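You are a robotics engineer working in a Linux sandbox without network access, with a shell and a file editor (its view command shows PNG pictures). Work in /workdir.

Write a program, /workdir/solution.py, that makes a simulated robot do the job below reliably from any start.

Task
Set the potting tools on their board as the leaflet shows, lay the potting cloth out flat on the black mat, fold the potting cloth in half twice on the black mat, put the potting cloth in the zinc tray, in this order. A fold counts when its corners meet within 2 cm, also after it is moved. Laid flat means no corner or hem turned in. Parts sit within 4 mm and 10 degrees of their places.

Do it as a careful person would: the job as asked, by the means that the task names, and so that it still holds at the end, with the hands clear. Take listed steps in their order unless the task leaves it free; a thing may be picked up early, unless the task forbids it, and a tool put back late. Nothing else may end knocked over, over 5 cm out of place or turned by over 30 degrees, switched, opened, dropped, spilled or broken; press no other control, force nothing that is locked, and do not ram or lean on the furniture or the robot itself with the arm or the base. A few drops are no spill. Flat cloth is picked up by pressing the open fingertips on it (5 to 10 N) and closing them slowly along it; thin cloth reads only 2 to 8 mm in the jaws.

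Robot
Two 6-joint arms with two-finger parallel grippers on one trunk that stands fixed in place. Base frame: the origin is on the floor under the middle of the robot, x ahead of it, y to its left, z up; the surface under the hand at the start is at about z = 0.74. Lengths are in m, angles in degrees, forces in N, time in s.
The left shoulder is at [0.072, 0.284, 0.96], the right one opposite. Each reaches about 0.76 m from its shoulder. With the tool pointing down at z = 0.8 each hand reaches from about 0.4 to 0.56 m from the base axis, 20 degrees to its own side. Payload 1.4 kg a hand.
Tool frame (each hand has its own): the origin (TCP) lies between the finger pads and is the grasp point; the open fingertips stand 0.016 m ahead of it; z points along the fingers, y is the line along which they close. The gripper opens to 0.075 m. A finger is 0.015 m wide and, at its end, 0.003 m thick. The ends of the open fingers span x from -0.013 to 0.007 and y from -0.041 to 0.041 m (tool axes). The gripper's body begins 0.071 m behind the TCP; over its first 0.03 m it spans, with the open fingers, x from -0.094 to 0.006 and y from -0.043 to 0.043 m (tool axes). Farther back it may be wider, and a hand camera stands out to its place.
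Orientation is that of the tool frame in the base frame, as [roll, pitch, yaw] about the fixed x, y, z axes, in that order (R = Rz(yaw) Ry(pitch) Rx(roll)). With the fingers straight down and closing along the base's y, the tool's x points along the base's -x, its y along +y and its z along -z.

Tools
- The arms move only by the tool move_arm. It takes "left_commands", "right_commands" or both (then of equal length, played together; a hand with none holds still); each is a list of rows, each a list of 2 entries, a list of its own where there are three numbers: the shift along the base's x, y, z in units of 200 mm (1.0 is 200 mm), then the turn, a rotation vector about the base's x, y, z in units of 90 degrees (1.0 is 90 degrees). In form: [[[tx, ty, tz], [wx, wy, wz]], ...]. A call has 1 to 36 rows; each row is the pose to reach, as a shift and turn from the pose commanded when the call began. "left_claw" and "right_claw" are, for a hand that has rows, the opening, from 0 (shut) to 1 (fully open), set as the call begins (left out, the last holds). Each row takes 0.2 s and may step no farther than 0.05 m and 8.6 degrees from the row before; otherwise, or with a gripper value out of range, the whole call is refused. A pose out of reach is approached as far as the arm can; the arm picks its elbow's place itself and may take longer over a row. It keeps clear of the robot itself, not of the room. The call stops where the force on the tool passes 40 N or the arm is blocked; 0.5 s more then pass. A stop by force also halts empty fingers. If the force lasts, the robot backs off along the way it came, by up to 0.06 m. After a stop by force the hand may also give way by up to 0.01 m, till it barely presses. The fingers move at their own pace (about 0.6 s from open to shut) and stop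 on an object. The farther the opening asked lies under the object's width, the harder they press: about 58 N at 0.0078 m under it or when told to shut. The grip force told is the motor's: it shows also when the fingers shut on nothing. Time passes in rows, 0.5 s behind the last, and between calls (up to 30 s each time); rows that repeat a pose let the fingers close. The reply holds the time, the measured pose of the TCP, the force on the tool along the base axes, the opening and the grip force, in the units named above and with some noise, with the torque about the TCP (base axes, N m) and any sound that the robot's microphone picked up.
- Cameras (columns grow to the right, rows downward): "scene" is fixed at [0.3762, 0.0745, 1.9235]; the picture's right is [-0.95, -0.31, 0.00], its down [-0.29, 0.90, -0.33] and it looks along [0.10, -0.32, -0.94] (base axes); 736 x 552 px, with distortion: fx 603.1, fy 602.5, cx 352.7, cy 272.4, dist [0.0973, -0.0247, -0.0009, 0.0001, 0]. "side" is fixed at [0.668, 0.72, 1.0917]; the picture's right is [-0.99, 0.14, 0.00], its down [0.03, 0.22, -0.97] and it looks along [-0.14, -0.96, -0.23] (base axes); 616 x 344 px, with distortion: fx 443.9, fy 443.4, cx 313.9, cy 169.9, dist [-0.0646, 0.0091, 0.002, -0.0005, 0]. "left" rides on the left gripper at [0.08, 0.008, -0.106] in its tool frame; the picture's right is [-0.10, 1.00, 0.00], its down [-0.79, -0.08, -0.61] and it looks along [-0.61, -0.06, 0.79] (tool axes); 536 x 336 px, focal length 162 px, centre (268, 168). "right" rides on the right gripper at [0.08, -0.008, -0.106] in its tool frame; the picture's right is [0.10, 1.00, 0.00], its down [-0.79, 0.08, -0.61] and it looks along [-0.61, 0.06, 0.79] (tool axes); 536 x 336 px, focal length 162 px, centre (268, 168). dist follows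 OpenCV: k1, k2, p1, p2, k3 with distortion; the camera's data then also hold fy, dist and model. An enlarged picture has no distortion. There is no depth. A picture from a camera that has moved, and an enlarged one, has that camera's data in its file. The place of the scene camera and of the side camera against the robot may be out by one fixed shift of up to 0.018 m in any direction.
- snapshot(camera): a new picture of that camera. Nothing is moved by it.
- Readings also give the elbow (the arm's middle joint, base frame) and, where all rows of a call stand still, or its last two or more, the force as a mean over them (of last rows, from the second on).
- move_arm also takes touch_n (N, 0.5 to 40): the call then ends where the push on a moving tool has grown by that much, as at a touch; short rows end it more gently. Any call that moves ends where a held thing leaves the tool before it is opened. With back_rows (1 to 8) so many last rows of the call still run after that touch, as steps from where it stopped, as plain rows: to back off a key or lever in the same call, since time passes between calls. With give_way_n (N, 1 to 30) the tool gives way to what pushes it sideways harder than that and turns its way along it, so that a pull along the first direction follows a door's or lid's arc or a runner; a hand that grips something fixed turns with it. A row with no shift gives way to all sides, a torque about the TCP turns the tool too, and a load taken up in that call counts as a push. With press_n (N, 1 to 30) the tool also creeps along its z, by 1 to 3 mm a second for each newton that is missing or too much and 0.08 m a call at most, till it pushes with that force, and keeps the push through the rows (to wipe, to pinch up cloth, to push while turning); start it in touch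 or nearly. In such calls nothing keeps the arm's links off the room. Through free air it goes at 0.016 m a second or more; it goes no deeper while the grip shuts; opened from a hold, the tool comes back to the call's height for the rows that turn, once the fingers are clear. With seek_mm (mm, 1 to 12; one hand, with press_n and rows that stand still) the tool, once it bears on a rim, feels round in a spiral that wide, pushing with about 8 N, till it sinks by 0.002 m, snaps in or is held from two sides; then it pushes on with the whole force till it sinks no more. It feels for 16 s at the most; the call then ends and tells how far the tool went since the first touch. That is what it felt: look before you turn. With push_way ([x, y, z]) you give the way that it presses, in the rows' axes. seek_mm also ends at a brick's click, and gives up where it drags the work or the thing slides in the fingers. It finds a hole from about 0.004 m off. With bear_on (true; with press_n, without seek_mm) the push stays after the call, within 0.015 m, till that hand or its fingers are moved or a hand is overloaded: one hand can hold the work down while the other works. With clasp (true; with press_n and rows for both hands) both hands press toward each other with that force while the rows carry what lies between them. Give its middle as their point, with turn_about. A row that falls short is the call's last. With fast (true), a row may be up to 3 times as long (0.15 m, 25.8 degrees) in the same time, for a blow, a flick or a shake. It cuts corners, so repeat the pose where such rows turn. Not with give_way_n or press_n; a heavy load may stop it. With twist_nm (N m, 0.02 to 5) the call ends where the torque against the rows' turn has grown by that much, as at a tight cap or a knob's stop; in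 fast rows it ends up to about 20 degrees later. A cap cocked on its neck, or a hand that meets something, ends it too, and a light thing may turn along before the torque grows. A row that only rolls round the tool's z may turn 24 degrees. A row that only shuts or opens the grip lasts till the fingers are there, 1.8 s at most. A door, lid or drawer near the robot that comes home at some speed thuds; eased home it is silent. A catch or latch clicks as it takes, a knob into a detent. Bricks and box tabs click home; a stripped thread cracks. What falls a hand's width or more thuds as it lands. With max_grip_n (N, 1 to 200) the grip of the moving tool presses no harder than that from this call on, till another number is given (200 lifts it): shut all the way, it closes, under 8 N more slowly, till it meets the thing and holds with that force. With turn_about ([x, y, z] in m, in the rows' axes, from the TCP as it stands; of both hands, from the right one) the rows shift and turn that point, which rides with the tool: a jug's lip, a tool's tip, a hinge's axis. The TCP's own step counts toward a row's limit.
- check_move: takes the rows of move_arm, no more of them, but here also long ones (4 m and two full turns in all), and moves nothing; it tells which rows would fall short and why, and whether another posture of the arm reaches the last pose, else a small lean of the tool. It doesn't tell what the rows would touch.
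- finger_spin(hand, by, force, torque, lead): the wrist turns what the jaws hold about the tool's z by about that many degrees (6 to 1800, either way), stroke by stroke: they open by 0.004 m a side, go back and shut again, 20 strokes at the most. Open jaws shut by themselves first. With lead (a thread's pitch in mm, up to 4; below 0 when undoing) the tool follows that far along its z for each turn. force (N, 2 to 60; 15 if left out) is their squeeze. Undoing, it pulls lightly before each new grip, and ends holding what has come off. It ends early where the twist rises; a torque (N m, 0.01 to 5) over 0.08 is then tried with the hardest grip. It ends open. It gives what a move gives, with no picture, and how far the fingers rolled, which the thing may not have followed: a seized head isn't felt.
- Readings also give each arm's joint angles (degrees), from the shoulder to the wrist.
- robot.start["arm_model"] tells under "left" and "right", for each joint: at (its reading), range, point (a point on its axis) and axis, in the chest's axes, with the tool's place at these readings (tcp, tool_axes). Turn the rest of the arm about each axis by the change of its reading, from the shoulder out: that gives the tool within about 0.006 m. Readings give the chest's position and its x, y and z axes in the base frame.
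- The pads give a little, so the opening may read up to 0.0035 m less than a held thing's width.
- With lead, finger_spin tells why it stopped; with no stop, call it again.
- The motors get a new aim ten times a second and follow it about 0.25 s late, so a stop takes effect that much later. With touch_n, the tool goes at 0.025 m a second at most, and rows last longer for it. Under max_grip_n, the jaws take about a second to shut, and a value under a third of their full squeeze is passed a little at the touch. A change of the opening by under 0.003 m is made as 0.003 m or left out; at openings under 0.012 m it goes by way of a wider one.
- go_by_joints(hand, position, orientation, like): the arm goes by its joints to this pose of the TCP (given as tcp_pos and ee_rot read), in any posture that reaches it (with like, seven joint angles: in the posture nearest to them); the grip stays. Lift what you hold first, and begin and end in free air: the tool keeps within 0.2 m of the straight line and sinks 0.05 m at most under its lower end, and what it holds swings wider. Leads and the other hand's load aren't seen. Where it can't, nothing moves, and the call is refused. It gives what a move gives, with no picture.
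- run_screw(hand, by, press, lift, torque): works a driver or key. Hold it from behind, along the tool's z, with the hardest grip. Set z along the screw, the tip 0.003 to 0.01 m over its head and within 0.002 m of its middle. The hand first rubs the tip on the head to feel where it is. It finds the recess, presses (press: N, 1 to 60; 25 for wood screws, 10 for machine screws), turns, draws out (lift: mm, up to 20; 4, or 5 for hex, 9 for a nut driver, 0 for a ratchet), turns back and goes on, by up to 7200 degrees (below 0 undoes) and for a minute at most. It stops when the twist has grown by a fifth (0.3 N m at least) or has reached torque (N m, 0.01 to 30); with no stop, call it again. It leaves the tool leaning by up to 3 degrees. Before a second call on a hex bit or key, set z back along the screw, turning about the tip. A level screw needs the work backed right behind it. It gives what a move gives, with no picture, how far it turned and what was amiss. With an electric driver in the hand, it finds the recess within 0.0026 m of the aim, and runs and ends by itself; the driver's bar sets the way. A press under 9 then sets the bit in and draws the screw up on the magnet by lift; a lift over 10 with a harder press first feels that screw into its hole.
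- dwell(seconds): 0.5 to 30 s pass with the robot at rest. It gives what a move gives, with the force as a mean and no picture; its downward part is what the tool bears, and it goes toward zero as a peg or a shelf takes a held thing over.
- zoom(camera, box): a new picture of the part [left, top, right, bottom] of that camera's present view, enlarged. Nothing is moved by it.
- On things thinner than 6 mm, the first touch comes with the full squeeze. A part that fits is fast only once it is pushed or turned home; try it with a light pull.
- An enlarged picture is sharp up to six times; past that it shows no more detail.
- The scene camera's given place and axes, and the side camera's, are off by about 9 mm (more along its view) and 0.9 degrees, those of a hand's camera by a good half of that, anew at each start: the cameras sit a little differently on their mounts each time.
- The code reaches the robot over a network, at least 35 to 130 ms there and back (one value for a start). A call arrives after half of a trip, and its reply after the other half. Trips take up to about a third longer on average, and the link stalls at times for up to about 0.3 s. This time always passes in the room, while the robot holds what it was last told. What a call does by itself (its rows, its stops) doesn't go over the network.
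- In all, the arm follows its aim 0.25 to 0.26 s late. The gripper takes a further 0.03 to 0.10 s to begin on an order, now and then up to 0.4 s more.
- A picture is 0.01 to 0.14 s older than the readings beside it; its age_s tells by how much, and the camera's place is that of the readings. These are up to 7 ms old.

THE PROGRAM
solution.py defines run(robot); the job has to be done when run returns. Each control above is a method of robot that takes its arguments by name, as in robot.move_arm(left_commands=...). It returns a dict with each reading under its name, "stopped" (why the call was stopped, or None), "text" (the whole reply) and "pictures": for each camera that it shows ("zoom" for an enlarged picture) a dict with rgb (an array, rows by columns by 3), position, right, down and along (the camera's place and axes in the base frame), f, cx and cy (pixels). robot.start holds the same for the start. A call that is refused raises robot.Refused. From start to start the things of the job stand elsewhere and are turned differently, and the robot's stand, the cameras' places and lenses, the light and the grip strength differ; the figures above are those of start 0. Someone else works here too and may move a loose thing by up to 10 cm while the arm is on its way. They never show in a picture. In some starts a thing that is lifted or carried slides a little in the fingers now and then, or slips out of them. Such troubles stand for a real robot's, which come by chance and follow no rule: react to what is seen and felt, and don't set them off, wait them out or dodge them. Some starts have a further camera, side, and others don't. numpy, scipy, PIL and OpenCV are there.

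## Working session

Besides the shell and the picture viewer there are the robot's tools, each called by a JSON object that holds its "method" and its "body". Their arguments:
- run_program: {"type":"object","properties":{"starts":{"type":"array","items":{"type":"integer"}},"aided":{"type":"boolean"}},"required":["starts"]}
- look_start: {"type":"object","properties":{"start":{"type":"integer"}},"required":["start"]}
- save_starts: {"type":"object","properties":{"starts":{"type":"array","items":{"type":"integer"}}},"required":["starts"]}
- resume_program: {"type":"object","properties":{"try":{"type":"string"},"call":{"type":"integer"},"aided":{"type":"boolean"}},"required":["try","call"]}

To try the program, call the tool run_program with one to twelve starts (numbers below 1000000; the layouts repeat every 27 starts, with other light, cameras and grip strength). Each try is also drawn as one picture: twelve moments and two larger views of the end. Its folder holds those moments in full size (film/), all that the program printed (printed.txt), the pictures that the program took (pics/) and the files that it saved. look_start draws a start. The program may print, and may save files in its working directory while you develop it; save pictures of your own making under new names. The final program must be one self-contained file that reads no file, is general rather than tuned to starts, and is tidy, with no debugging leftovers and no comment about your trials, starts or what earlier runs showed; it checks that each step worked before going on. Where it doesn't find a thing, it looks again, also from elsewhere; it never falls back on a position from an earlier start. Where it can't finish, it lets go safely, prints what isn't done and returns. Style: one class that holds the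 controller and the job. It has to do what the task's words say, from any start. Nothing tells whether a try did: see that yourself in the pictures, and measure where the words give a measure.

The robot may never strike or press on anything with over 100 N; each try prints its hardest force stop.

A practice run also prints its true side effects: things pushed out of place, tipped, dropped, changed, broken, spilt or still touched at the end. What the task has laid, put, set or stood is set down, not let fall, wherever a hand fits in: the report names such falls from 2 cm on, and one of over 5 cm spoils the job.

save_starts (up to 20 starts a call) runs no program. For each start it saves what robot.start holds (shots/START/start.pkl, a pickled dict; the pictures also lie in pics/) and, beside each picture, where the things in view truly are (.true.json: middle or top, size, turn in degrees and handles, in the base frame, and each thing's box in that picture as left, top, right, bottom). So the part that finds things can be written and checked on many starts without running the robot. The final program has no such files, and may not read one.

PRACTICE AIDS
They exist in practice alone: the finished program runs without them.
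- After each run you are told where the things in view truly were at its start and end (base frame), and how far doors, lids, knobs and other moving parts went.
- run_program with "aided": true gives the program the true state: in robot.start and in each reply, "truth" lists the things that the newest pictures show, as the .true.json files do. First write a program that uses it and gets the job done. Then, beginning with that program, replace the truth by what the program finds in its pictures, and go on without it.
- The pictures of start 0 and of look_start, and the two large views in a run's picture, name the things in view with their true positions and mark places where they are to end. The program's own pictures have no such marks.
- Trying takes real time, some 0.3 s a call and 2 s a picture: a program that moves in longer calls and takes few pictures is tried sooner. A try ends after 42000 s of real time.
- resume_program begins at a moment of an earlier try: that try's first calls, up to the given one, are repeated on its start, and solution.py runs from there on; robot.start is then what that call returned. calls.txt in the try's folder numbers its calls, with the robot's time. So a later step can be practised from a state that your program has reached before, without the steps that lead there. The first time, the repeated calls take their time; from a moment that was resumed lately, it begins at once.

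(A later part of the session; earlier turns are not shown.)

```bash
cd /workdir; cat > tmp/e1.py <<'E'
from ed import *
sub('src/k_items.py','''        places = box_grid(middle, (0.2, 0.2), 0.004)
        places[:, 2] = self.floor_under(places)
        cam = self.zoom_on(camera, box_corners([*middle, TABLE_Z + 0.06], [0.21, 0.21, 0.06]))
''','''        square = pose(self.table_frame()[:3, :3], [*middle, TABLE_Z])
        places = apply(square, box_grid((0, 0), (0.2, 0.2), 0.004))
        places[:, 2] = self.floor_under(places)
        cam = self.zoom_on(camera, apply(square, box_corners(0.06 * UP, [0.21, 0.21, 0.06])))
''')
E
PYTHONPATH=. python tmp/e1.py; ls runs | tail -22; ls runs/093*221*; grep -h "^def pose" -A8 src/*.py; sed -n 1,28p src/f_items.py; sed -n 75,343p src/f_items.py
```

```text
092_start211
093_start212
093_start213
093_start214
093_start215
093_start216
093_start217
093_start218
093_start219
093_start220
093_start221
093_start222
093_start223
094_start1000
094_start1001
094_start1002
094_start1003
094_start157
094_start205
094_start216
094_start220
095_start216
calls.txt
film.png
printed.txt
solution.py
def pose(R=None, p=None):
    T = np.eye(4)
    if R is not None:
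        T[:3, :3] = R
    if p is not None:
        T[:3, 3] = p
    return T


--
def pose_change(A, B):
    """The shift and the turn, along the outer axes, that lead from one pose to another."""
    return np.array([B[:3, 3] - A[:3, 3], turn_of(B[:3, :3] @ A[:3, :3].T)])


def lift_to(xy, z):
    xy = np.asarray(xy, float)[..., :2]
    return np.concatenate([xy, np.broadcast_to(z, xy.shape[:-1])[..., None]], -1)

--
def poses_round(T, axes, ranges, steps):
    """A lattice of poses round one: turns about its origin, then shifts, along the axes."""
    counts = [round(r / s) if s else 0 for r, s in zip(ranges, steps)]
    v = np.array(list(itertools.product(*(range(-n, n + 1) for n in counts)))) * steps
    poses = np.tile(T, (len(v), 1, 1))
    poses[:, :3, :3] = Rotation.from_rotvec(v[:, :3] @ axes.T).as_matrix() @ T[:3, :3]
    poses[:, :3, 3] += v[:, 3:] @ axes.T
    return poses



# ---------------------------------------------------------------- the potting tools

def lathed(profile, sides=32):
    """Corner points of a body turned about z; the profile lists heights and radii in mm."""
    angles = (np.arange(sides) + 0.5) * 2 * math.pi / sides
    return np.array([[r * math.cos(a), r * math.sin(a), z] for z, r in profile for a in angles]) / 1000


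def lying(points):
    return points[:, [2, 0, 1]]


def flat_head(outline, thick):
    """Corner points of a tool's head from half of its outline, in mm."""
    return np.array([[x, s * y, z * thick / 2] for x, y in outline for s in (1, -1) for z in (1, -1)]) / 1000


def wires(*lines):
    """Convex pieces of wire along polylines, in mm."""
    return [np.vstack([box_corners(p, 1.1) for p in ends]) / 1000 for line in lines for ends in zip(line, line[1:])]


def stands(T):
    return T[2, 2] > 0.5


    return kit_item(name, [*well, grip_height - WELL_DEPTH], parts, step=step, upright=True, rest=grip_height, width=width, force=force,
                    opening=width + 0.014, sway=0.17, grasps=np.array(grasps), raising=np.array(raising), turning=np.array(turning),
                    tilts=np.eye(4)[None], pointed=pointed, other_holds=[])


def tool_hold(x, width, depth):
    """How a lying tool is gripped this far from the middle of its handle, with the fingertips so deep under its axis."""
    grasps = [pose(R, [x, 0, abs(R[2, 0]) * 0.006 - depth] - R @ FINGERTIP) for yaw in (0, math.pi)
              for R in (hand_axes(yaw, lean) for lean in np.radians(np.arange(-24, 41, 8)))]
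    return {"grasps": np.array(grasps), "width": width, "opening": 1.15 * width + 0.0083, "depth": depth}


def hand_tool(name, step, head, blade, eighths=(0, 1, -1, 2), head_colour="grey+black", neck=0.004):
    """A tool with an eight-sided handle; its frame lies in the middle of that, with x toward its head.

    Its blade shows by which of these eighths of a turn it lies rolled over. Its other holds serve where something lies
    against it, or where a hand only reaches it askew, so that the closing fingers have to turn it."""
    tag = name.split()[0]
    others = [tool_hold(-0.026, 0.018, 0.004), tool_hold(0.03, 0.018, 0.004), tool_hold(0.05, neck, 0.0065)]
    others += [{**tool_hold(0.0, 0.018, 0.004), "opening": gap, "tilts": np.array([pose(turn(a * UP)) for a in (-skew, skew)])}
               for skew, gap in ((0.5, 0.046), (0.95, 0.07))]
    parts = [({"white": "pale", "yellow": "yellow+lemon"}.get(tag, tag), lying(lathed([(-39, 7), (-36, 9.74), (36, 9.74), (39, 7)], 8)))]
    parts += [(head_colour, head[0])] + [(None, points) for points in head[1:]]
    tilts = [pose(turn([a, 0, 0]), [0, -0.009 * a, 0.011 * abs(a)]) for a in np.radians([0, -7, 7, -13, 13, -18, 18])]
    return kit_item(name, [SLOT_X, TAGS[tag] + 0.001, 0.009 - SLOT_DEPTH], parts, step=step, upright=False, rest=0.009, force=25,
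                    sway=0.42, tilts=np.array(tilts), pointed=head_turned, other_holds=others, **tool_hold(0.008, 0.018, 0.004),
                    blade=NS(parts=[NS(colour=head_colour, points=points) for points in blade]), eighths=eighths)


def shaft(end):
    return lying(lathed([(41, 1.9), (end, 1.9)], 8))


WELL_DEPTH, SLOT_DEPTH = 0.012, 0.006
RIB, RIB_WIDTH = np.array([SLOT_X - 0.024, -0.009, -0.004]), 0.02
BOTTLE_GRIP = 0.061
TOPPLED, NEARLY_RAISED = turn([0, math.pi / 2, 0]), pose(turn([0, 0.19, 0]), 0.003 * UP)
BRISTLES = flat_head([(62, 8), (99, 11), (102, 0)], 5)
SPOUT = np.vstack([lying(lathed([(1, 2)], 6)) + [0, 0, 0.1145], lying(lathed([(19, 1.8)], 6)) + [0, 0, 0.1235]])
# The number after each name is its step on the leaflet.
KIT = [
    upright("air blower", 2, (0.041, 0.136), [
        ("orange", lathed([(13, 17), (18, 20.3), (23, 22.5), (30, 24.2), (39, 24.6), (48, 24.0), (55, 21.5), (73, 7.3)])),
        ("black", lathed([(0, 17.5), (13, 17.5)])), ("black", lathed([(73, 7.3), (82, 3)], 12)),
        ("black", lathed([(82, 3), (111, 1.7)], 8))], 0.046, 0.049, 10),
    upright("squeeze bottle", 2, (-0.043, 0.136), [
        ("grey", lathed([(0, 19.5), (2.5, 21), (64, 21), (80, 11)])), ("black", lathed([(80, 11), (91, 11), (97, 3)], 16)),
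        ("black", lathed([(97, 2), (112, 2)], 6)), ("black", SPOUT)], BOTTLE_GRIP, 0.042, 10, spout_turned),
    upright("twine spool", 3, (0.041, 0.066), [
        ("tan+cream", lathed([(45, 19), (50, 19)])), ("tan", lathed([(5, 17.7), (45, 17.7)])), ("tan", lathed([(0, 19), (5, 19)]))],
        0.036, 0.036, 16),
    upright("powder tub", 3, (-0.043, 0.066), [
        ("green", lathed([(36.3, 25), (46, 25), (47, 24)])), ("green+grey", lathed([(0, 23), (2, 23.8), (36.3, 24.2)]))],
        0.036, 0.05, 14),
    hand_tool("white fork", 4, [shaft(72), flat_head([(72, 7), (107, 7)], 2)], [flat_head([(71, 2), (76, 7), (106, 6.3)], 2)]),
    hand_tool("purple dibber", 4, [shaft(90), shaft(103)], [], (0,)),
    hand_tool("blue brush", 5, [BRISTLES, flat_head([(39, 8), (62, 8)], 6)], [BRISTLES], head_colour="wood+tan", neck=0.016),
    hand_tool("yellow rake", 5, [shaft(74), flat_head([(74, 13), (104, 13)], 18) + [0, 0, 0.003]],
              wires(*([(76, 0, 0), (87, y, 0), (100, y, 0), (104, y, 10)] for y in (-10, 0, 10))), (0, 1, -1, 2, -2, 3, -3, 4)),
    hand_tool("red spade", 5, [shaft(59), flat_head([(60, 11), (106, 11)], 3)], [flat_head([(61, 11), (93, 11), (107, 2.5)], 2)]),
]


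def convex_outline(cam, T, part):
    """The part's corner points that make its outline in this camera, in order, and their pixels."""
    pixels = project(cam, apply(T, part.points)).astype(np.float32)
    hull = cv2.convexHull(pixels, returnPoints=False)[:, 0]
    return part.points[hull], pixels[hull]


def silhouette(cam, T, item, step=0.0025):
    """The stretches of an item's coloured parts' outlines that its other parts leave in view."""
    eye = apply(inverse(T), cam.T[:3, 3])
    outlines = [convex_outline(cam, T, part) for part in item.parts]
    edges = []
    for part, (corners, _) in zip(item.parts, outlines):
        if part.colour is None:
            continue
        sides = np.roll(corners, -1, 0) - corners
        lengths = np.linalg.norm(np.cross(sides, unit(corners[0] - eye)), axis=1) + 1e-9
        at = np.arange(step / 2, lengths.sum(), step)
        k = np.searchsorted(lengths.cumsum(), at)
        points = corners[k] + sides[k] * (1 - (lengths.cumsum()[k] - at) / lengths[k])[:, None]
        tangents, normals = sides[k] / np.linalg.norm(sides[k], axis=1)[:, None], np.cross(sides[k], points - eye)
        normals /= (np.linalg.norm(normals, axis=1) * np.sign(((points - part.points.mean(0)) * normals).sum(1)))[:, None]
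        beside, shown = project(cam, apply(T, points + 0.0008 * normals)), np.ones(len(points), bool)
        for other, (_, hull) in zip(item.parts, outlines):
            in_front = norm(other.points.mean(0) - eye) < norm(part.points.mean(0) - eye)
            if other is not part and (in_front or (other.colour or "").split("+")[0] == part.colour.split("+")[0]):
                shown &= [cv2.pointPolygonTest(hull, tuple(u), False) < 0 for u in beside.tolist()]
        edges.append(edge(points[shown], normals[shown], part.colour, tangents=tangents[shown]))
    return [e for e in edges if len(e.points)]


def outline_scores(cam, edges, poses, depth):
    """How well an outline shows at each of the poses, judged at this depth on either side of it."""
    total, weight = np.zeros(len(poses)), 1e-9
    for e in edges:
        image, rarity = likeness(cam, e.inside), np.exp(4 * (e.normals @ e.normals.T - 1)).sum(1) ** -0.8
        rarity *= math.sqrt(len(rarity)) / rarity.sum() * (1 if e is edges[0] else 0.6)
        weight += rarity.sum()
        for i in range(0, len(poses), 8000):
            inner, outer = (project(cam, placed(poses[i:i + 8000], e.points + s * depth * e.normals)) for s in (-1, 1))
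            total[i:i + 8000] += stands_out(*(sample(m, side) for m in (image, cam.image) for side in (inner, outer))) @ rarity
    return total / weight


def poses_round(T, axes, ranges, steps):
    """A lattice of poses round one: turns about its origin, then shifts, along the axes."""
    counts = [round(r / s) if s else 0 for r, s in zip(ranges, steps)]
    v = np.array(list(itertools.product(*(range(-n, n + 1) for n in counts)))) * steps
    poses = np.tile(T, (len(v), 1, 1))
    poses[:, :3, :3] = Rotation.from_rotvec(v[:, :3] @ axes.T).as_matrix() @ T[:3, :3]
    poses[:, :3, 3] += v[:, 3:] @ axes.T
    return poses


def match_item(cam, item, poses, steps, axes=np.eye(3), doubt=lambda poses: 0.0):
    """The pose where an item's outline shows best, less the doubt about it, sought in a lattice with these steps and refined."""
    steps, scores, best = np.array(steps), np.zeros(len(poses)), []
    kinds = np.unique(poses[:, :3, :3].round(1).reshape(-1, 9), axis=0, return_inverse=True)[1].ravel()
    for kind in range(kinds.max() + 1):
        alike = poses[kinds == kind]
        scores[kinds == kind] = outline_scores(cam, silhouette(cam, alike[len(alike) // 2], item, 0.007), alike, 0.6 * steps[3])
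    scores -= doubt(poses)
    while len(best) < 8 and scores.max() > -9:
        best.append(poses[scores.argmax()])
        scores[np.linalg.norm(poses[:, :3, 3] - best[-1][:3, 3], axis=1) < steps[3] * (0.5 + 0.5 * len(best))] = -9
    for steps in (steps / 2, steps / 4):
        trials = np.array([poses_round(T, axes, steps, steps) for T in best])
        scores = np.array([outline_scores(cam, silhouette(cam, T, item, 0.004), t, max(0.001, 0.7 * steps[3])) - doubt(t)
                           for T, t in zip(best, trials)])
        best = trials[np.arange(len(best)), scores.argmax(1)]
    return best[scores.max(1).argmax()]


def fit_item(cam, item, T, spread, axes=np.eye(3), start=None):
    """Fits an item's pose to a picture; the spread is of its turn and shift from T along the axes. Quality runs from 0 to 1."""
    def moved(v):
        return nudged(T, np.r_[axes @ v[:3], axes @ v[3:]])

    def views(v):
        return [(cam, moved(v), lambda: silhouette(cam, moved(v), item), None)]

    scale = 0.001 * cam.f[0] / apply(inverse(cam.T), T[:3, 3])[2]
    start = None if start is None else (pose_change(T, start)[::-1] @ axes).ravel()
    fit = fit_outlines(views, spread, [math.ceil(r * scale) for r in (1.6, 1, 0.6)], start, max(0.8, 0.4 * scale))
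    fit.pose = moved(fit.v)
    fit.quality = (fit.share + outline_scores(cam, silhouette(cam, fit.pose, item), fit.pose[None], 0.0015)[0]) / 2
    return fit


def spot_item(cam, item, T, spread, axes=np.eye(3)):
    """Seeks and fits an item round a pose; the spread is of its turn and shift along the axes."""
    def doubt(poses):
        turns = Rotation.from_matrix(poses[:, :3, :3] @ T[:3, :3].T).as_rotvec()
        return 0.02 * ((np.hstack([turns @ axes, (poses[:, :3, 3] - T[:3, 3]) @ axes]) / spread) ** 2).sum(1)

    spread, steps = np.array(spread), np.repeat([0.09, 0.003], 3)
    steps[spread < 0.4 * steps] = 0
    found = match_item(cam, item, poses_round(T, axes, 2.7 * spread, steps), steps, axes, doubt)
    return max((fit_item(cam, item, T, spread, axes, start) for start in (found, T)), key=lambda f: f.quality - doubt(f.pose[None])[0])


def rolled(angle):
    return pose(turn([angle, 0, 0]))


def tines_raised(cam, T):
    """How much more clearly the rake's tines show as lines that bend up than as lines that bend down; it takes a view from the side."""
    eye, poses, scores = apply(inverse(T), cam.T[:3, 3]), poses_round(T, T[:3, :3], [0, 0, 0.02, 0.004, 0, 0], [0, 0, 0.004, 0.001, 0, 0]), []
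    for ends in (((88, 0, 0), (99, 0, 0)), ((101, 0, 3), (104, 0, 10)), ((101, 0, -3), (104, 0, -10))):
        lines = np.vstack([np.linspace(*ends, 6) + [0, y, 0] for y in (-10, 0, 10)]) / 1000
        beside = 0.002 * unit(np.cross(np.subtract(*ends), eye - lines.mean(0)))
        left, middle, right = (np.log(sample(cam.image, project(cam, placed(poses, lines + s * beside))).mean(2) + 30) for s in (-1, 0, 1))
        ridge = np.abs(middle - np.median([left, middle, right], 0))
        scores.append((ridge / (ridge + 0.1)).mean(1))
    return ((scores[0] + scores[1]).max() - (scores[0] + scores[2]).max()) * (abs(eye[1]) > 0.35 * abs(eye[2]))


def roll_scores(cam, item, T):
    """How sharply the outline of a tool's blade shows for each of the ways in which the tool may lie."""
    scores = []
    for P in (T @ rolled(k * math.pi / 4) for k in item.eighths):
        edges, poses = silhouette(cam, P, item.blade, 0.001), poses_round(P, T[:3, :3], [0, 0, 0.02, 0.002, 0, 0], [0, 0, 0.004, 0.001, 0, 0])
        inner, outer = (sample(cam.image, project(cam, placed(poses, np.vstack([e.points + depth * e.normals for e in edges]))))
                        for depth in (-0.0004, 0.0004))
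        step = np.linalg.norm((inner - outer) / (inner + outer + 60), axis=2)
        scores.append((step / (step + 0.1)).mean(1).max() + (0.4 * tines_raised(cam, P) if 4 in item.eighths else 0.0))
    return np.array(scores)


def squashed(item, closing, gap):
    """An item as it looks when jaws that close along this axis of its own have pressed it to their gap."""
    main, by = item.parts[0], min(0.0, (gap + 0.001) / item.width - 1)
    main = NS(colour=main.colour, points=main.points + by * np.outer(main.points @ closing, closing))
    return NS(**{**vars(item), "parts": [main] + item.parts[1:]})


def pale_bar(cam, poses):
    """How clearly a handle shows at each of the poses that is lighter or warmer than the ground on all its sides."""
    if "warmth" not in cam.maps:
        cam.maps["warmth"] = cv2.blur(cam.tones[..., 2] + 2 * (cam.tones[..., 0] - cam.tones[..., 1]), (3, 3))
    axis, scores = box_grid((0, 0), (0.03, 0), 0.01), []
    ends = np.array([[-0.047, 0, 0], [0.048, 0.008, 0], [0.048, -0.008, 0]])
    for i in range(0, len(poses), 8000):
        top, *round_it = (project(cam, placed(poses[i:i + 8000], points)) for points in (axis + 0.005 * UP, axis + [0, 0.015, 0], axis - [0, 0.015, 0], ends))
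        inner, left, right, beyond = (sample(cam.maps["warmth"], pixels) for pixels in (top, *round_it))
        sides = (np.clip((inner - np.maximum(left, right)) / 0.12, 0, 1) * sample(likeness(cam, "pale"), top)).mean(1)
        scores.append(sides * (0.4 + 0.6 * np.clip((inner[:, [0, -1, -1]] - beyond) / 0.12, 0, 1).mean(1)))
    return np.concatenate(scores)


def fit_from_afar(cam, item, T):
    """Fits an item that rests at about this pose, and tells which way it points."""
    spread = np.array([1e-4, 1e-4, 1e-4 if item.upright and stands(T) else 0.05, 0.003, 0.003, 1e-4])
    fit = fit_item(cam, item, T, spread)
    fit = fit_item(cam, item, item.pointed(cam, fit.pose) if stands(T) else fit.pose, spread)
    if item.parts[0].colour == "pale":
        fit.quality = 0.6 * fit.quality + 0.4 * pale_bar(cam, fit.pose[None])[0]
    return fit


def seek_item(cam, item, ground, known, toppled=False):
    """Seeks an item over the ground (n x 3) where it may be; gives its fit, or None. A round one keeps its known heading."""
    colour, base = item.parts[0].colour, TOPPLED if toppled else np.eye(3)
    places = ground + (item.width / 2 if toppled else item.rest) * UP
    if len(places):
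        places = places[sample(likeness(cam, colour), project(cam, places + item.parts[0].points.mean(0) * (not toppled))[None])[0] > 0.4]
    if not len(places):
        return None
    yaws = np.arange(0, 360, 20) if toppled else [0] if item.upright else np.arange(-90, 90, 7.5)
    poses = level_poses(places, heading(known[:, 0]) + np.radians(yaws), base)
    groups = [poses]
    if colour == "pale":
        groups, poses = [], poses[np.argsort(-pale_bar(cam, poses))[:600]]
        while len(poses) and len(groups) < 4:
            near = np.linalg.norm(poses[:, :3, 3] - poses[0, :3, 3], axis=1) < 0.035
            groups, poses = groups + [poses[near][:12]], poses[~near]
    steps = [0, 0, 0.35 if toppled else 0.14 * (not item.upright), 0.004, 0.004, 0]
    return max((fit_from_afar(cam, item, match_item(cam, item, group, steps)) for group in groups), key=lambda fit: fit.quality)


def better(fit, other):
    """The better of two fits of an item, either of which may be None; it takes more to believe that it has toppled."""
    return max((f for f in (fit, other) if f), key=lambda f: f.quality + 0.06 * stands(f.pose), default=None)


STAND_OFF, LIFT_Z = pose(p=[0, 0, -0.07]), TABLE_Z + 0.04
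# How far out and up a carried item may leave its direct, low way.
DETOURS = np.array(sorted([(0.0, -0.009), *itertools.product(np.arange(-7, 6) * 0.035, np.arange(6) * 0.027)], key=norm))


def balls_at(points, radius):
    return np.column_stack([points, np.full(len(points), radius)])


def cheapest_route(costs, detours):
    """Which detour to take at each step, from none to none or a dip, by their costs (steps x detours); and the total."""
    change = np.linalg.norm(detours[:, None] - detours, axis=2)
    change = 3 * change + 100 * (change > 0.066)
    totals, backs = costs[0] + 100 * (np.arange(len(detours)) > 1), []
    for row in costs[1:]:
        backs.append((totals + change).argmin(1))
        totals = (totals + change).min(1) + row
    route = [totals[:2].argmin()]
    for back in backs[::-1]:
        route.insert(0, back[route[0]])
    return route, float(totals[:2].min())
```

```bash
cd /workdir; cat > tmp/e2.py <<'E'
from ed import *
between('src/f_items.py','def spout_turned','def head_turned','''def spout_turned(cam, T):
    """A bottle's pose or the opposite one, by whether its spout shows as a dark line on the side that stands clear of the cap.

    A line that runs on beyond the tip is something else."""
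    def spout(P, first=0.43, last=1.0):
        root, tip = SPOUT[:6].mean(0), SPOUT[6:].mean(0)
        return project(cam, apply(P, root + np.outer(np.linspace(first, last, 5), tip - root) - BOTTLE_GRIP * UP))

    def darkness(line):
        across = unit((line[-1] - line[0])[::-1] * [1, -1]) * 0.001 * cam.f[0] / norm(T[:3, 3] - cam.T[:3, 3])
        tones = np.log(sample(cam.image, line + np.arange(-6, 7)[:, None, None] * across).max(2) + 8)
        return np.clip(np.minimum(tones[:3].max(0), tones[-3:].max(0)) - tones[4:9].min(0), 0, 0.8).mean()

    cap = project(cam, apply(T, [(0.088 - BOTTLE_GRIP) * UP]))[0]
    other, clear = sorted((T, slid(T, [0, 0, math.pi])), key=lambda P: norm(spout(P)[-1] - cap))
    runs_on = darkness(spout(clear, 1.3, 1.8)) > 0.19
    print('spout', *np.round([darkness(spout(clear)), darkness(spout(clear, 1.3, 1.8)), darkness(spout(other))], 2))  # DEV
    return clear if darkness(spout(clear)) > (darkness(spout(other)) if runs_on else 0.19) else other


''')
E
PYTHONPATH=. python tmp/e2.py; grep -n "def spout_turned" -A26 src/f_items.py; python t178.py
```

```text
29:def spout_turned(cam, T):
30-    """A bottle's pose or the opposite one, by whether its spout shows as a dark line on the side that stands clear of the cap.
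31-
32-    A line that runs on beyond the tip is something else."""
33-    def spout(P, first=0.43, last=1.0):
34-        root, tip = SPOUT[:6].mean(0), SPOUT[6:].mean(0)
35-        return project(cam, apply(P, root + np.outer(np.linspace(first, last, 5), tip - root) - BOTTLE_GRIP * UP))
36-
37-    def darkness(line):
38-        across = unit((line[-1] - line[0])[::-1] * [1, -1]) * 0.001 * cam.f[0] / norm(T[:3, 3] - cam.T[:3, 3])
39-        tones = np.log(sample(cam.image, line + np.arange(-6, 7)[:, None, None] * across).max(2) + 8)
40-        return np.clip(np.minimum(tones[:3].max(0), tones[-3:].max(0)) - tones[4:9].min(0), 0, 0.8).mean()
41-
42-    cap = project(cam, apply(T, [(0.088 - BOTTLE_GRIP) * UP]))[0]
43-    other, clear = sorted((T, slid(T, [0, 0, math.pi])), key=lambda P: norm(spout(P)[-1] - cap))
44-    runs_on = darkness(spout(clear, 1.3, 1.8)) > 0.19
45-    print('spout', *np.round([darkness(spout(clear)), darkness(spout(clear, 1.3, 1.8)), darkness(spout(other))], 2))  # DEV
46-    return clear if darkness(spout(clear)) > (darkness(spout(other)) if runs_on else 0.19) else other
47-
48-
49-def head_turned(cam, T):
50-    """A tool's pose turned end for end if its shaft shows at the other end of the handle."""
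51-    def streaks(P):
52-        strip = apply(P, box_grid((0.051, 0), (0.008, 0.012), 0.001)).reshape(17, -1, 3)
53-        return np.abs(np.diff(np.log(sample(cam.image, project(cam, strip)).mean((0, 2)) + 8))).sum()
54-
55-    return max(T, slid(T, [0, 0, math.pi]), key=streaks)
nearest tile, max-norm 0.22564466094067265
spout 0.25 0.16 0.24
runs/094_start1000 -92 [0.39 0.18 0.1  0.28 0.31] [0.26 0.33 0.3  0.15 0.11]
spout 0.01 0.02 0.45
runs/094_start1001 -90 [0.   0.7  0.72 0.61 0.19] [ 0.02  0.01 -0.02 -0.03  0.04]
spout 0.08 0.01 0.2
runs/094_start1002 -88 [-0.27 -0.37  0.11  0.42  0.39] [ 0.05  0.23  0.08  0.02 -0.02]
spout 0.0 0.0 0.69
runs/094_start1003 -88 [1.13 1.18 1.11 1.06 0.19] [-0.02 -0.03 -0.01 -0.02  0.01]
spout 0.65 0.04 0.42
runs/094_start157 -90 [0.87 0.81 1.02 0.86 0.03] [0.23 0.66 0.57 0.44 0.19]
spout 0.04 0.01 0.02
runs/094_start205 -89 [-0.12 -0.08 -0.11  0.08  0.02] [-0.04  0.05  0.06  0.11 -0.27]
spout 0.41 0.02 0.0
runs/094_start216 -89 [ 0.76  0.64  0.67 -0.08 -0.06] [-0.03 -0.   -0.02 -0.03 -0.08]
spout 0.5 0.19 0.69
runs/094_start220 91 [0.43 0.54 0.56 0.51 0.43] [0.61 0.93 0.89 0.74 0.47]
```

```bash
cd /workdir; cat > tmp/e3.py <<'E'
from ed import *
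between('src/f_items.py','    runs_on = darkness','def head_turned','''    rival = darkness(spout(other)) - 0.08 if darkness(spout(clear, 1.3, 1.8)) > 0.12 else 0.0
    return clear if darkness(spout(clear)) > max(0.19, rival) else other


''')
sub('src/f_items.py','A line that runs on beyond the tip is something else.','A line that runs on beyond the tip may be the tray\'s rim; it has to be as dark as that on the other side.')
E
PYTHONPATH=. python tmp/e3.py; python t178.py | cut -c1-30; cat runs/093_start221/printed.txt; tail -3 runs/093_start221/calls.txt | cut -c1-200; cat src/p_cloth.py | head -330
```

```text
nearest tile, max-norm 0.22564
runs/094_start1000 -92 [0.39 0
runs/094_start1001 -90 [0.   0
runs/094_start1002 -88 [-0.27 
runs/094_start1003 -88 [1.13 1
runs/094_start157 -90 [0.87 0.
runs/094_start205 -89 [-0.12 -
runs/094_start216 -89 [ 0.76  
runs/094_start220 -89 [0.63 0.
The job is done.
898 1493.0 s move_arm
899 1493.8 s move_arm
900 1493.9 s snapshot

    # ------------------------------------------------------------ handling the cloth

    def look_at_cloth(self, name="scene", near=None, half=0.36):
        """The cloth as a camera shows it round the mat or round a place, or None."""
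        grid = lift_to(plan_points(self.mat[:2, 3] if near is None else near, half), MAT_Z + 0.002)
        cam = self.zoom_on(name, grid[::len(grid) - 1, ::len(grid) - 1].reshape(-1, 3))
        hidden = cam.covered.astype(np.uint8)
        paint_hull(hidden, cam, apply(self.board, box_corners([0, 0, -0.01], [*BOARD_HALF + 0.003, 0.011])))
        for part in [s for parts in self.item_solids().values() for s in parts]:
            paint_hull(hidden, cam, apply(part.T, box_corners([0, 0, 0], part.half + part.radius * np.array([1, 1, 0]))))
        pixels = project(cam, grid)
        tones, unknown = sample(cam.tones, pixels), (sample(hidden, pixels) > 0) | ~in_view(cam, pixels)
        unknown[[0, -1]] = unknown[:, [0, -1]] = True
        x, y, _ = np.moveaxis(apply(inverse(self.table_frame()), grid), 2, 0)
        unknown |= (x < -MAT_HALF[0] - 0.012) | (np.abs(y) > TABLE_END) | ((x > LEAFLET_FOOT[0]) & (y > LEAFLET_FOOT[1]))
        on_mat = (np.abs(apply(inverse(self.mat), grid)[..., :2]) < MAT_HALF).all(2)
        bare = on_mat & ~unknown & (tones[..., 0] - tones[..., 1] < 0.13)
        if bare.sum() > 2000:
            tones[..., :2] -= np.median(tones[bare], 0)[:2] - 0.02
        view = cloth_view(grid[0, 0, :2], tones, unknown, near)
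        if view: view.rgb = sample(cam.rgb, pixels); view.tones = tones; view.unk = unknown  # DEV
        return view

    def pinch_options(self, hand, point, along, gap, play=0.2, moves=(), height=MAT_Z, tilt=(0, 0, 0)):
        """Tool poses that set both fingertips on the mat, closing about along a heading, and can go on by these moves; and their costs."""
        options = [(off, hand_axes(along + off + side, lean)) for off in np.unique([-play, 0, play])
                   for side in (-math.pi / 2, math.pi / 2) for lean in np.radians(np.arange(-28, 41, 4))]
        T = tip_poses(turn(tilt) @ np.array([R for _, R in options]), lift_to(point, height))
        slack, room = self.pose_quality(hand, T, gap, skip=("table", OTHER[hand]))
        for move in [pose(p=0.05 * UP), *moves]:
            slack = np.minimum(slack, self.angles_for(hand, move @ T)[1])
        return T, (3 * np.abs([off for off, _ in options]) + 4 * (1 + T[:, 2, 2]) + 4 * np.maximum(0.25 - slack, 0)
                   + 60 * np.maximum(0.025 - room, 0) + 50 * ((slack < 0.03) | (room < 0.006)))

    def pinch_pair(self, points, along, gap, play=0.0):
        """Poses for both hands to pinch at their points side by side, and their cost."""
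        (A, a), (B, b) = (self.pinch_options(h, points[h], along[h], gap, play) for h in HANDS)
        i, k = np.unravel_index(np.argsort(a[:, None] + b, axis=None)[:1300], (len(a), len(b)))
        cost = a[i] + b[k]
        if cost[0] < 50:
            cost += 2 * crowding(self.arms_apart({"left": A[i], "right": B[k]}, gap))
        return {"left": A[i[cost.argmin()]], "right": B[k[cost.argmin()]]}, float(cost.min())

    def work_jaws(self, hands, gap, rows=1, **options):
        """Sets the opening while the arms keep their aim."""
        call = {}
        for h in hands:
            call[h + "_commands"], call[h + "_claw"] = [[[0, 0, 0], [0, 0, 0]]] * rows, min(1.0, gap / FULL_GAP)
        self.reading = self.robot.move_arm(**call, **options)
        for h in hands:
            self.aim_lost[h] = bool(self.aim_lost[h] or self.reading["stopped"] or "press_n" in options)

    def push(self, hands, force):
        """Options of a move that keep the fingertips pressed straight down."""
        return {"press_n": force, "push_way": unit(sum(unit(give(h, self.motor_angles(h))[1]) for h in hands)).tolist()}

    def touch_down(self, poses, gap, force, within=0.01):
        """Sets the open fingertips on the cloth, this near their places along the closing line, and presses; tells whether they got there."""
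        aims = dict(poses)
        for _ in range(3):
            if self.follow({h: [shifted(T, z * UP) for z in (0.027, 0.02, 0.014)] for h, T in aims.items()}, 0.025):
                return False
            if max(self.settle(h, shifted(T, 0.014 * UP), 0.0015, 2) for h, T in aims.items()) > 0.015:
                return False
            self.follow({h: [shifted(T, 0.001 * UP)] for h, T in aims.items()}, 0.006, free=False, still=1)
            misses = {h: (self.tip(h) - apply(poses[h], FINGERTIP)) * [1, 1, 0] for h in aims}
            aims = {h: shifted(T, -0.7 * misses[h]) for h, T in aims.items() if abs(misses[h] @ T[:3, 1]) > within}
            if not aims:
                break
            log('   again', {h: np.round(misses[h] * 1e3, 1) for h in aims})  # DEV
        self.press(poses, gap, force)
        return True

    def press(self, poses, gap, force):
        """Presses down the fingertips that stand at these poses."""
        self.trail = [{h: self.tip(h) for h in poses}]  # DEV
        angles = {h: self.angles_for(h, shifted(self.where(h), np.clip(T[2, 3] - 0.001 - self.where(h)[2, 3], -0.004, 0) * UP))[0] for h, T in poses.items()}
        self.play({h: [q + force * give(h, q)[0]] for h, q in angles.items()})
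        self.work_jaws(poses, gap, 2, **self.push(poses, force))
        self.trail.append({h: self.tip(h) for h in poses})  # DEV

    def gather(self, hands):
        """Shuts the pressing fingers slowly along the cloth."""
        for grip in (6, 25):
            self.work_jaws(hands, 0, max_grip_n=grip, **self.push(hands, PINCH_FORCE))

    def pinch(self, poses, gap, lift=0.025, within=0.01):
        """Pinches the cloth up with one or both hands; tells whether they hold it."""
        if not self.touch_down(poses, gap, PINCH_FORCE, within):
            return False
        self.gather(poses)
        self.trail.append({h: self.tip(h) for h in poses})  # DEV
        if lift:
            self.follow({h: [shifted(self.where(h), lift * UP)] for h in poses}, 0.015)
        for h, T in poses.items(): log('   pinch', h, 'lean', round(np.degrees(np.arccos(-T[2, 2]))), self.gap(h), np.round((np.array([t[h] for t in self.trail]) - apply(T, FINGERTIP)) * 1e3).astype(int).tolist())  # DEV
        return all(map(self.holds_cloth, poses))

    def stroke(self, hand, T, by, gap, swing=0.0):
        """Presses the fingertips on the cloth and draws it along the mat, turning it as well; they go on by what they still lack."""
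        if self.travel(hand, shifted(T, 0.05 * UP), gap, still=0) or not self.touch_down({hand: T}, gap, 3):
            return
        axes, start, by = self.where(hand)[:3, :3], self.tip(hand), lift_to(by, 0.0)
        self.aim[hand], done, wanted = self.motor_angles(hand), np.zeros(4), np.r_[by - min(0.006, norm(by)) * unit(by), swing]
        for _ in range(3):
            count = math.ceil(max(norm((wanted - done)[:3]) / 0.01 + 0.4, abs(wanted[3] - done[3]) / 0.07))
            steps = np.linspace(done, wanted, count + 1)[1:]
            path = tip_poses(np.array([turn(angle * UP) @ axes for angle in steps[:, 3]]), start + steps[:, :3])
            stopped, rest = self.play({hand: list(self.angles_for(hand, path)[0])}, **self.push([hand], 3)), start + by - self.tip(hand)
            self.trail.append({hand: self.tip(hand)})  # DEV
            if stopped or rest @ unit(by) < 0.007:
                break
            done, wanted = wanted, wanted + np.r_[0.9 * rest[:2], 0, 0]
        self.follow({hand: [shifted(self.where(hand), 0.05 * UP)]}, 0.02, still=0)
        log('   stroke', hand, np.round(by * 1e3), round(np.degrees(swing)), np.round((np.array([t[hand] for t in self.trail[1:]]) - apply(T, FINGERTIP)) * 1e3).astype(int).tolist())  # DEV

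    def holds_cloth(self, hand):
        return ONE_LAYER < self.gap(hand) < 0.03

    def cloth_shift(self, hand, view, point):
        """How far the cloth round a point lies from where a view showed it, as a hand's camera sees it; None if it is not that cloth."""
        near = self.look_at_cloth(hand, point, 0.06)
        if near is None:
            return None
        known = (near.unknown == 0).astype(np.float32)
        wider = plan_sample(view, view.red, plan_points(point, 0.082))
        scores = np.nan_to_num(cv2.matchTemplate(wider, near.red, cv2.TM_CCOEFF_NORMED, mask=known), posinf=0, neginf=0)
        scores = cv2.resize(scores, None, fx=4, fy=4, interpolation=cv2.INTER_CUBIC)
        shift = 0.022 - ((np.array(cv2.minMaxLoc(scores)[3]) + 0.5) / 4 - 0.5) * PLAN_STEP
        log('   shift', hand, np.round(shift * 1e3, 1), '%.2f' % scores.max(), 'known %.2f' % known.mean()); dev_near(self, near, view, point)  # DEV
        return shift if scores.max() > 0.6 and np.abs(shift).max() < 0.021 else None

    def let_go(self, hands, gap=0.04):
        self.work_jaws(hands, gap)
        self.follow({h: [shifted(self.where(h), 0.07 * UP)] for h in hands}, 0.025, still=0)

    def stretch(self, longest):
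        """Draws the hands apart until the cloth between them is taut; gives the length that it has between them."""
        poses = {h: self.where(h) for h in HANDS}
        span = self.tip("left") - self.tip("right")
        wanted = reached = norm(span)
        while wanted < longest and wanted - reached < 0.02 and all(map(self.holds_cloth, HANDS)):
            wanted += 0.03
            self.follow({h: [shifted(poses[h], SIDE[h] * unit(span) * (wanted - norm(span)) / 2)] for h in HANDS}, 0.02, free=False)
            reached = norm(self.tip("left") - self.tip("right"))
        log('   stretch %.3f -> %.3f %.3f' % (norm(span), wanted, reached), self.gap('left'), self.gap('right'))  # DEV
        return reached - 0.6 * (wanted - reached)

    # ------------------------------------------------------------ laying the cloth down

    def ground_costs(self):
        """Maps of the places round the mat: how unfit each is for the cloth, the room that a hand and a hem have, and the way to the table's edge."""
        grid = box_grid(self.mat[:2, 3], (0.6, 0.6), 0.01, MAT_Z + 0.008)
        parts = self.furniture()
        tall = [s for group in self.item_solids().values() for s in group if s.half[2] > 0.015]

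        def away(solids, z=0.0):
            return np.min([distance_to(s, grid + z * UP) for s in solids] + [np.ones(len(grid))], 0)

        def within(distance, margin):
            return np.clip(1 - distance / margin, 0, 1)

        off_mat, tray = distance_to(solid(self.mat, (*MAT_HALF, 0.1)), grid), [solid(self.tray, (*TRAY_HALF, TRAY_RIM))]
        platform = away([solid(pose(p=PLATFORM[0]), PLATFORM[1] + [0, 0, 0.1])])
        front = apply(inverse(self.table_frame()), grid)[:, 0] + MAT_HALF[0] + 0.012
        cost = (np.clip(off_mat / 0.015 + 0.5, 0, 1) + 8 * np.maximum(off_mat, 0) + 6 * within(away(tray), 0.015)
                + 15 * within(away(parts["board"]), 0.02) + 15 * within(away(tall), 0.06) + 6 * within(platform, 0.02)
                + 6 * within(away(parts["leaflet"], 0.03), 0.02) + 4 * within(front, 0.01))
        room = np.min([away(tray + parts["board"]), away(tall) - 0.03, platform - 0.02, front + 0.01], 0)
        free = np.min([away(tray + parts["board"]), away(tall) - 0.03, away(parts["leaflet"], 0.03), front + 0.045], 0)
        cost, room, free, front = np.reshape([cost, room, free, front], (4, 121, 121))
        return NS(origin=grid[0, :2], cost=cost, room=room, free=free, front=front)

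    def lay_options(self, hands, span, outline, drag, central=False):
        """Places to lay the cloth, best first. The hands end a span apart; outline(s) is the cloth's half width s behind them."""
        ground, (behind, widths) = self.ground_costs(), np.array(outline).T
        s = np.linspace(behind[0], behind[-1], 13)
        shape = np.array([(-b, w * k) for b, w in zip(s, np.interp(s, behind, widths)) for k in np.linspace(-1, 1, 13)])
        trail, bunched = shape[-13:] - [drag, 0], np.interp(span, [0.25, 0.33], [0.07, 0.02])
        middles = box_grid(self.mat[:2, 3], (0.15, 0.15), 0.01)[:, :2]
        options = []
        for way in heading(self.mat[:, 0]) + np.radians(np.arange(0, 360, 10)):
            m = direction(way)
            axes, fronts = np.array([m, across(m)]), middles + m * behind[-1] / 2
            aim = self.mat[:2, 3] + 0.015 * m if central else [self.mat[0, 3] - 0.02, 0.0]
            common = (map_value(ground, ground.cost, fronts[:, None] + shape @ axes).mean(1)
                      + 0.04 * map_value(ground, ground.cost, fronts[:, None] + trail @ axes).mean(1)
                      + 0.3 * np.abs(middles - aim).sum(1))
            for side in (1, -1) if len(hands) == 2 else (0,):
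                if side * m[0] < -0.2:
                    continue
                cost, ends = common + abs(side) * (1 - side * m[0]) * (0.5 - 0.4 * side * m[0]), {}
                for h in hands:
                    ends[h] = fronts + side * SIDE[h] * across(m) * span / 2
                    last, first = (np.linalg.norm(p - SHOULDER[h][:2], axis=1) for p in (ends[h], ends[h] - m * behind[-1]))
                    cost = cost + (4 * np.maximum(last - 0.63, 0) + 20 * np.maximum(last - 0.68, 0) + 6 * np.maximum(0.2 - last, 0)
                                   + 3 * np.maximum(first - 0.63, 0) + 20 * np.maximum(first - 0.72, 0) + 6 * np.maximum(0.19 - first, 0)
                                   + 12 * np.maximum(0.03 - map_value(ground, ground.room, ends[h]), 0)
                                   + 8 * np.maximum(bunched - map_value(ground, ground.front, ends[h]), 0))
                k = cost.argmin()
                options.append(NS(cost=float(cost[k]), way=m, side=side, ends={h: ends[h][k] for h in hands}))
        return sorted(options, key=lambda o: o.cost)

    def lay_down(self, options, length, grips):
        """Trails the hanging cloth of this length onto the mat at the first place that the arms can serve; gives that place."""
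        starts, platform = {h: self.where(h) for h in grips}, solid(pose(p=PLATFORM[0]), PLATFORM[1] + [0, 0, 1])
        for option, drag in [(o, d) for o in options[:4] for d in (0.07, 0.035, 0.0)] + [(o, 0.0) for o in options[4:12]]:
            steps = [(-length - drag - 0.015, length + 0.035, 0, 0), (-length - drag + 0.125, length - 0.04, 0, 0), *LANDING]
            routes, axes, aside = {}, {}, across(option.way)
            for h, grip in grips.items():
                upright = turn(UP * (heading(-option.way) - grip.inward)) @ grip.pose[:3, :3]
                routes[h] = [lift_to(option.ends[h] + s * option.way + pull * option.side * SIDE[h] * aside, MAT_Z + z) for s, z, pull, _ in steps]
                axes[h] = [turn(-tilt * lift_to(aside, 0.0)) @ upright for *_, tilt in steps]
            if any(distance_to(platform, route[0]) < 0.025 for route in routes.values()):
                continue
            plans, cost = self.plan_routes(starts, routes, axes)
            if cost < 50 and self.passable(plans):
                log('   lay', 'way %.0f' % np.degrees(heading(option.way)), 'cost %.2f %.1f' % (option.cost, cost), 'drag', drag, 'len %.2f' % length, list(option.ends.values()))  # DEV
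                self.follow(plans, 0.03, free=False)
                return option
            if cost < 50: log('   impassable')  # DEV
        return None

    # ------------------------------------------------------------ spreading the cloth

    def reach_for(self, hand, spots, fetching):
        """How hard it is for a hand to pinch each spot, and where: one that is too far off has to be stroked nearer first, at that cost."""
        count, ground = len(spots.hem), self.ground_costs()
        efforts = [self.pinch_options(hand, spots.points[k], heading(spots.along[k]), PINCH_GAP)[1].min() for k in np.arange(1, count + 1, 3) % count]
        efforts, handy = np.repeat(efforts, 3)[:count], ground.origin + 0.01 * np.argwhere((ground.room > 0.05) & (ground.cost < 2))
        handy = np.vstack([handy[np.linalg.norm(handy - SHOULDER[hand][:2], axis=1) < EASY_REACH], SHOULDER[hand][:2]])
        excess, nearest = cKDTree(handy).query(spots.points)
        away = np.min([np.linalg.norm(spots.points - SHOULDER[h][:2], axis=1) for h in HANDS], 0)
        fetched = (efforts >= 50) & (excess > 0.01) & (excess < 0.16) & (away < 0.67)
        return np.where(fetched, fetching + 40 * excess, efforts), np.where(fetched[:, None], handy[nearest], spots.points)

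    def choose_grips(self, view, trailing, rng, noise, fetching, both):
        """The two spots of the outline that are most worth holding, by their hands in the order to take them; or else one spot."""
        def grip(hand, k, T):
            return NS(spot=spots.points[k], point=places[hand][k], along=spots.along[k], hem=spots.hem[k], pose=T)

        spots, worth, places = edge_spots(view), {}, {}
        liking = ndimage.gaussian_filter1d(rng.normal(0, 5 * noise, len(spots.hem)), 7, mode="wrap")
        liking += np.clip(3 * (spots.points - view.middle) @ trailing, -0.25, 0.1)
        for hand in HANDS:
            efforts, places[hand] = self.reach_for(hand, spots, fetching)
            worth[hand] = spots.worth + liking - 0.15 * efforts
        span = places["left"][:, None] - places["right"]
        score = (worth["left"][:, None] + worth["right"] + hold_worth(spots)
                 + np.interp(span[..., 1] / (np.linalg.norm(span, axis=2) + 1e-9), [-0.5, -0.3, 1.0], [-50, -0.6, 0]))
        best, near = NS(score=-1.5, grips=None), np.linalg.norm(spots.points[:, None] - spots.points, axis=2) < 0.025
        for _ in range(25 * both):
            i, k = np.unravel_index(score.argmax(), score.shape)
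            if score[i, k] < best.score:
                break
            pair = {"left": i, "right": k}
            poses, cost = self.pinch_pair({h: places[h][pair[h]] for h in HANDS}, {h: heading(spots.along[pair[h]]) for h in HANDS}, PINCH_GAP, 0.2)
            approaches = {h: np.array([shifted(poses[h], max(SIDE[h] * z, 0) * UP) for z in (-0.14, -0.07, 0, 0.07, 0.14)]) for h in HANDS}
            cramped = crowding(self.arms_apart(approaches, PINCH_GAP))
            barred = {"right": cramped[:2].max(), "left": cramped[3:].max()}
            rating = score[i, k] - 0.3 * cramped[2] - 0.02 * min(barred.values()) - 0.005 * max(barred.values())
            if cost < 50 and rating > best.score:
                best = NS(score=rating, grips={h: grip(h, pair[h], poses[h])
                                               for h in sorted(HANDS, key=lambda h: -spots.hem[pair[h]] - 0.1 * barred[h])})
                best.text = 'score %.2f worth %.1f %.1f hold %.1f len %.3f dir %d cost %.1f fetch %s' % (score[i, k], spots.worth[i], spots.worth[k], hold_worth(spots)[i, k], norm(spots.points[i] - spots.points[k]), np.degrees(heading(span[i, k])), cost, [int(1e3 * norm(g.point - g.spot)) for g in best.grips.values()])  # DEV
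            score[np.ix_(near[i], near[k])] = -math.inf
        if best.grips:
            log('   pair', best.text)  # DEV
            return best.grips
        hand = max(HANDS, key=lambda h: worth[h].max())
        k = worth[hand].argmax()
        poses, costs = self.pinch_options(hand, places[hand][k], heading(spots.along[k]), PINCH_GAP)
        return {hand: grip(hand, k, poses[costs.argmin()])} if costs.min() < 50 else None

    def grip_anew(self, hand, grip, camera, berth):
        """The grip at about the same place as a camera shows the cloth now, so much farther from the other arm if it is near; or None."""
        view = self.look_at_cloth(camera, grip.point, 0.13)
        if view is None:
            return None
        spots = edge_spots(view)
        off = np.linalg.norm(spots.points - grip.point, axis=1)
        k = np.argmax(spots.worth - (off / 0.03) ** 2 + spots.along @ grip.along)
        T, cost = self.pinch_options(hand, spots.points[k], heading(spots.along[k]), PINCH_GAP)
        apart = self.arms_apart({hand: T, OTHER[hand]: self.where(OTHER[hand])[None]}, PINCH_GAP)
        cost += 3 * (3 - (T[:, :3, :3] * grip.pose[:3, :3]).sum((1, 2))) + crowding(apart) + np.minimum(crowding(apart - berth), 20)
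        log('   moved', hand, camera, np.round((spots.points[k] - grip.point) * 1e3), 'hem %.1f worth %.1f cost %.1f' % (spots.hem[k], spots.worth[k], cost.min()))  # DEV
        if off[k] > 0.045 or spots.worth[k] < -1.5 or cost.min() >= 50:
            return None
        return NS(spot=grip.spot, point=spots.points[k], along=spots.along[k], hem=spots.hem[k], pose=T[cost.argmin()])

    def take_edge(self, hand, grip):
        """Looks at a spot of the edge once more and pinches it; gives the grip that holds, or None."""
        for attempt in range(3):
            seen = self.grip_anew(hand, grip, "scene", 0.015 * attempt)
            if seen is None and not self.travel(hand, shifted(grip.pose, 0.1 * UP), PINCH_GAP):
                seen = self.grip_anew(hand, grip, hand, 0.015 * attempt)
            if seen is None:
                break
            grip, gap = seen, PINCH_GAP + 0.005 * attempt
            T = shifted(grip.pose, lift_to(0.006 * attempt * across(grip.along), 0.0))
            if self.travel(hand, shifted(T, 0.07 * UP), gap, still=0):
                break
            dev_pinch(self, hand, T)  # DEV
            if self.pinch({hand: T}, gap) and (self.gap(hand) < WAD or attempt == 2):
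                return grip
            self.let_go([hand], PINCH_GAP)
        return None

    def lay_from_one_hand(self, hand, grip):
        """Draws the cloth over the mat with the one hand that holds it."""
        grip.inward = heading(self.mat[:2, 3] - self.tip(hand)[:2])
        self.carry({hand: [np.r_[(self.tip(hand)[:2] + self.mat[:2, 3]) / 2, max(self.tip(hand)[2], MAT_Z + 0.25)]]})
        return self.lay_down(self.lay_options([hand], 0.0, [(0.0, 0.03), (0.34, 0.14)], 0.07), 0.36, {hand: grip})

    def lay_from_both_hands(self, view, held, overturn):
        """Lifts the cloth, draws it taut and lays it down; if it can with the side that lay up still up, or else turned over as asked."""
        span, middle = held["left"].spot - held["right"].spot, (held["left"].spot + held["right"].spot) / 2
        body = (view.middle - middle) @ across(unit(span)) * (-1 if overturn else 1)
        width = norm(self.tip("left") - self.tip("right"))
        first = self.lay_options(HANDS, 0.3, [(-0.045, 0.17), (0.33, HALF_SIDE)], 0.07)[0]
        line = first.ends["left"] - first.ends["right"]
        over = (first.ends["left"] + first.ends["right"]) / 2 - 0.18 * first.way
        up = {h: np.r_[self.tip(h)[:2] + 0.3 * (view.middle - middle), MAT_Z + 0.16] for h in HANDS}
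        high = {h: np.r_[over + SIDE[h] * unit(line) * max(width, min(width + 0.04, 0.2)) / 2, MAT_Z + 0.41] for h in HANDS}
        swing = turn([0, 0, wrap(heading(line) - heading(span))])
        if not self.carry({h: [up[h], high[h]] for h in HANDS}, {h: [held[h].pose[:3, :3], swing @ held[h].pose[:3, :3]] for h in HANDS}):
            log('   NO LIFT')  # DEV
            return None
        width = self.stretch(0.47)
        if not all(map(self.holds_cloth, HANDS)):
```

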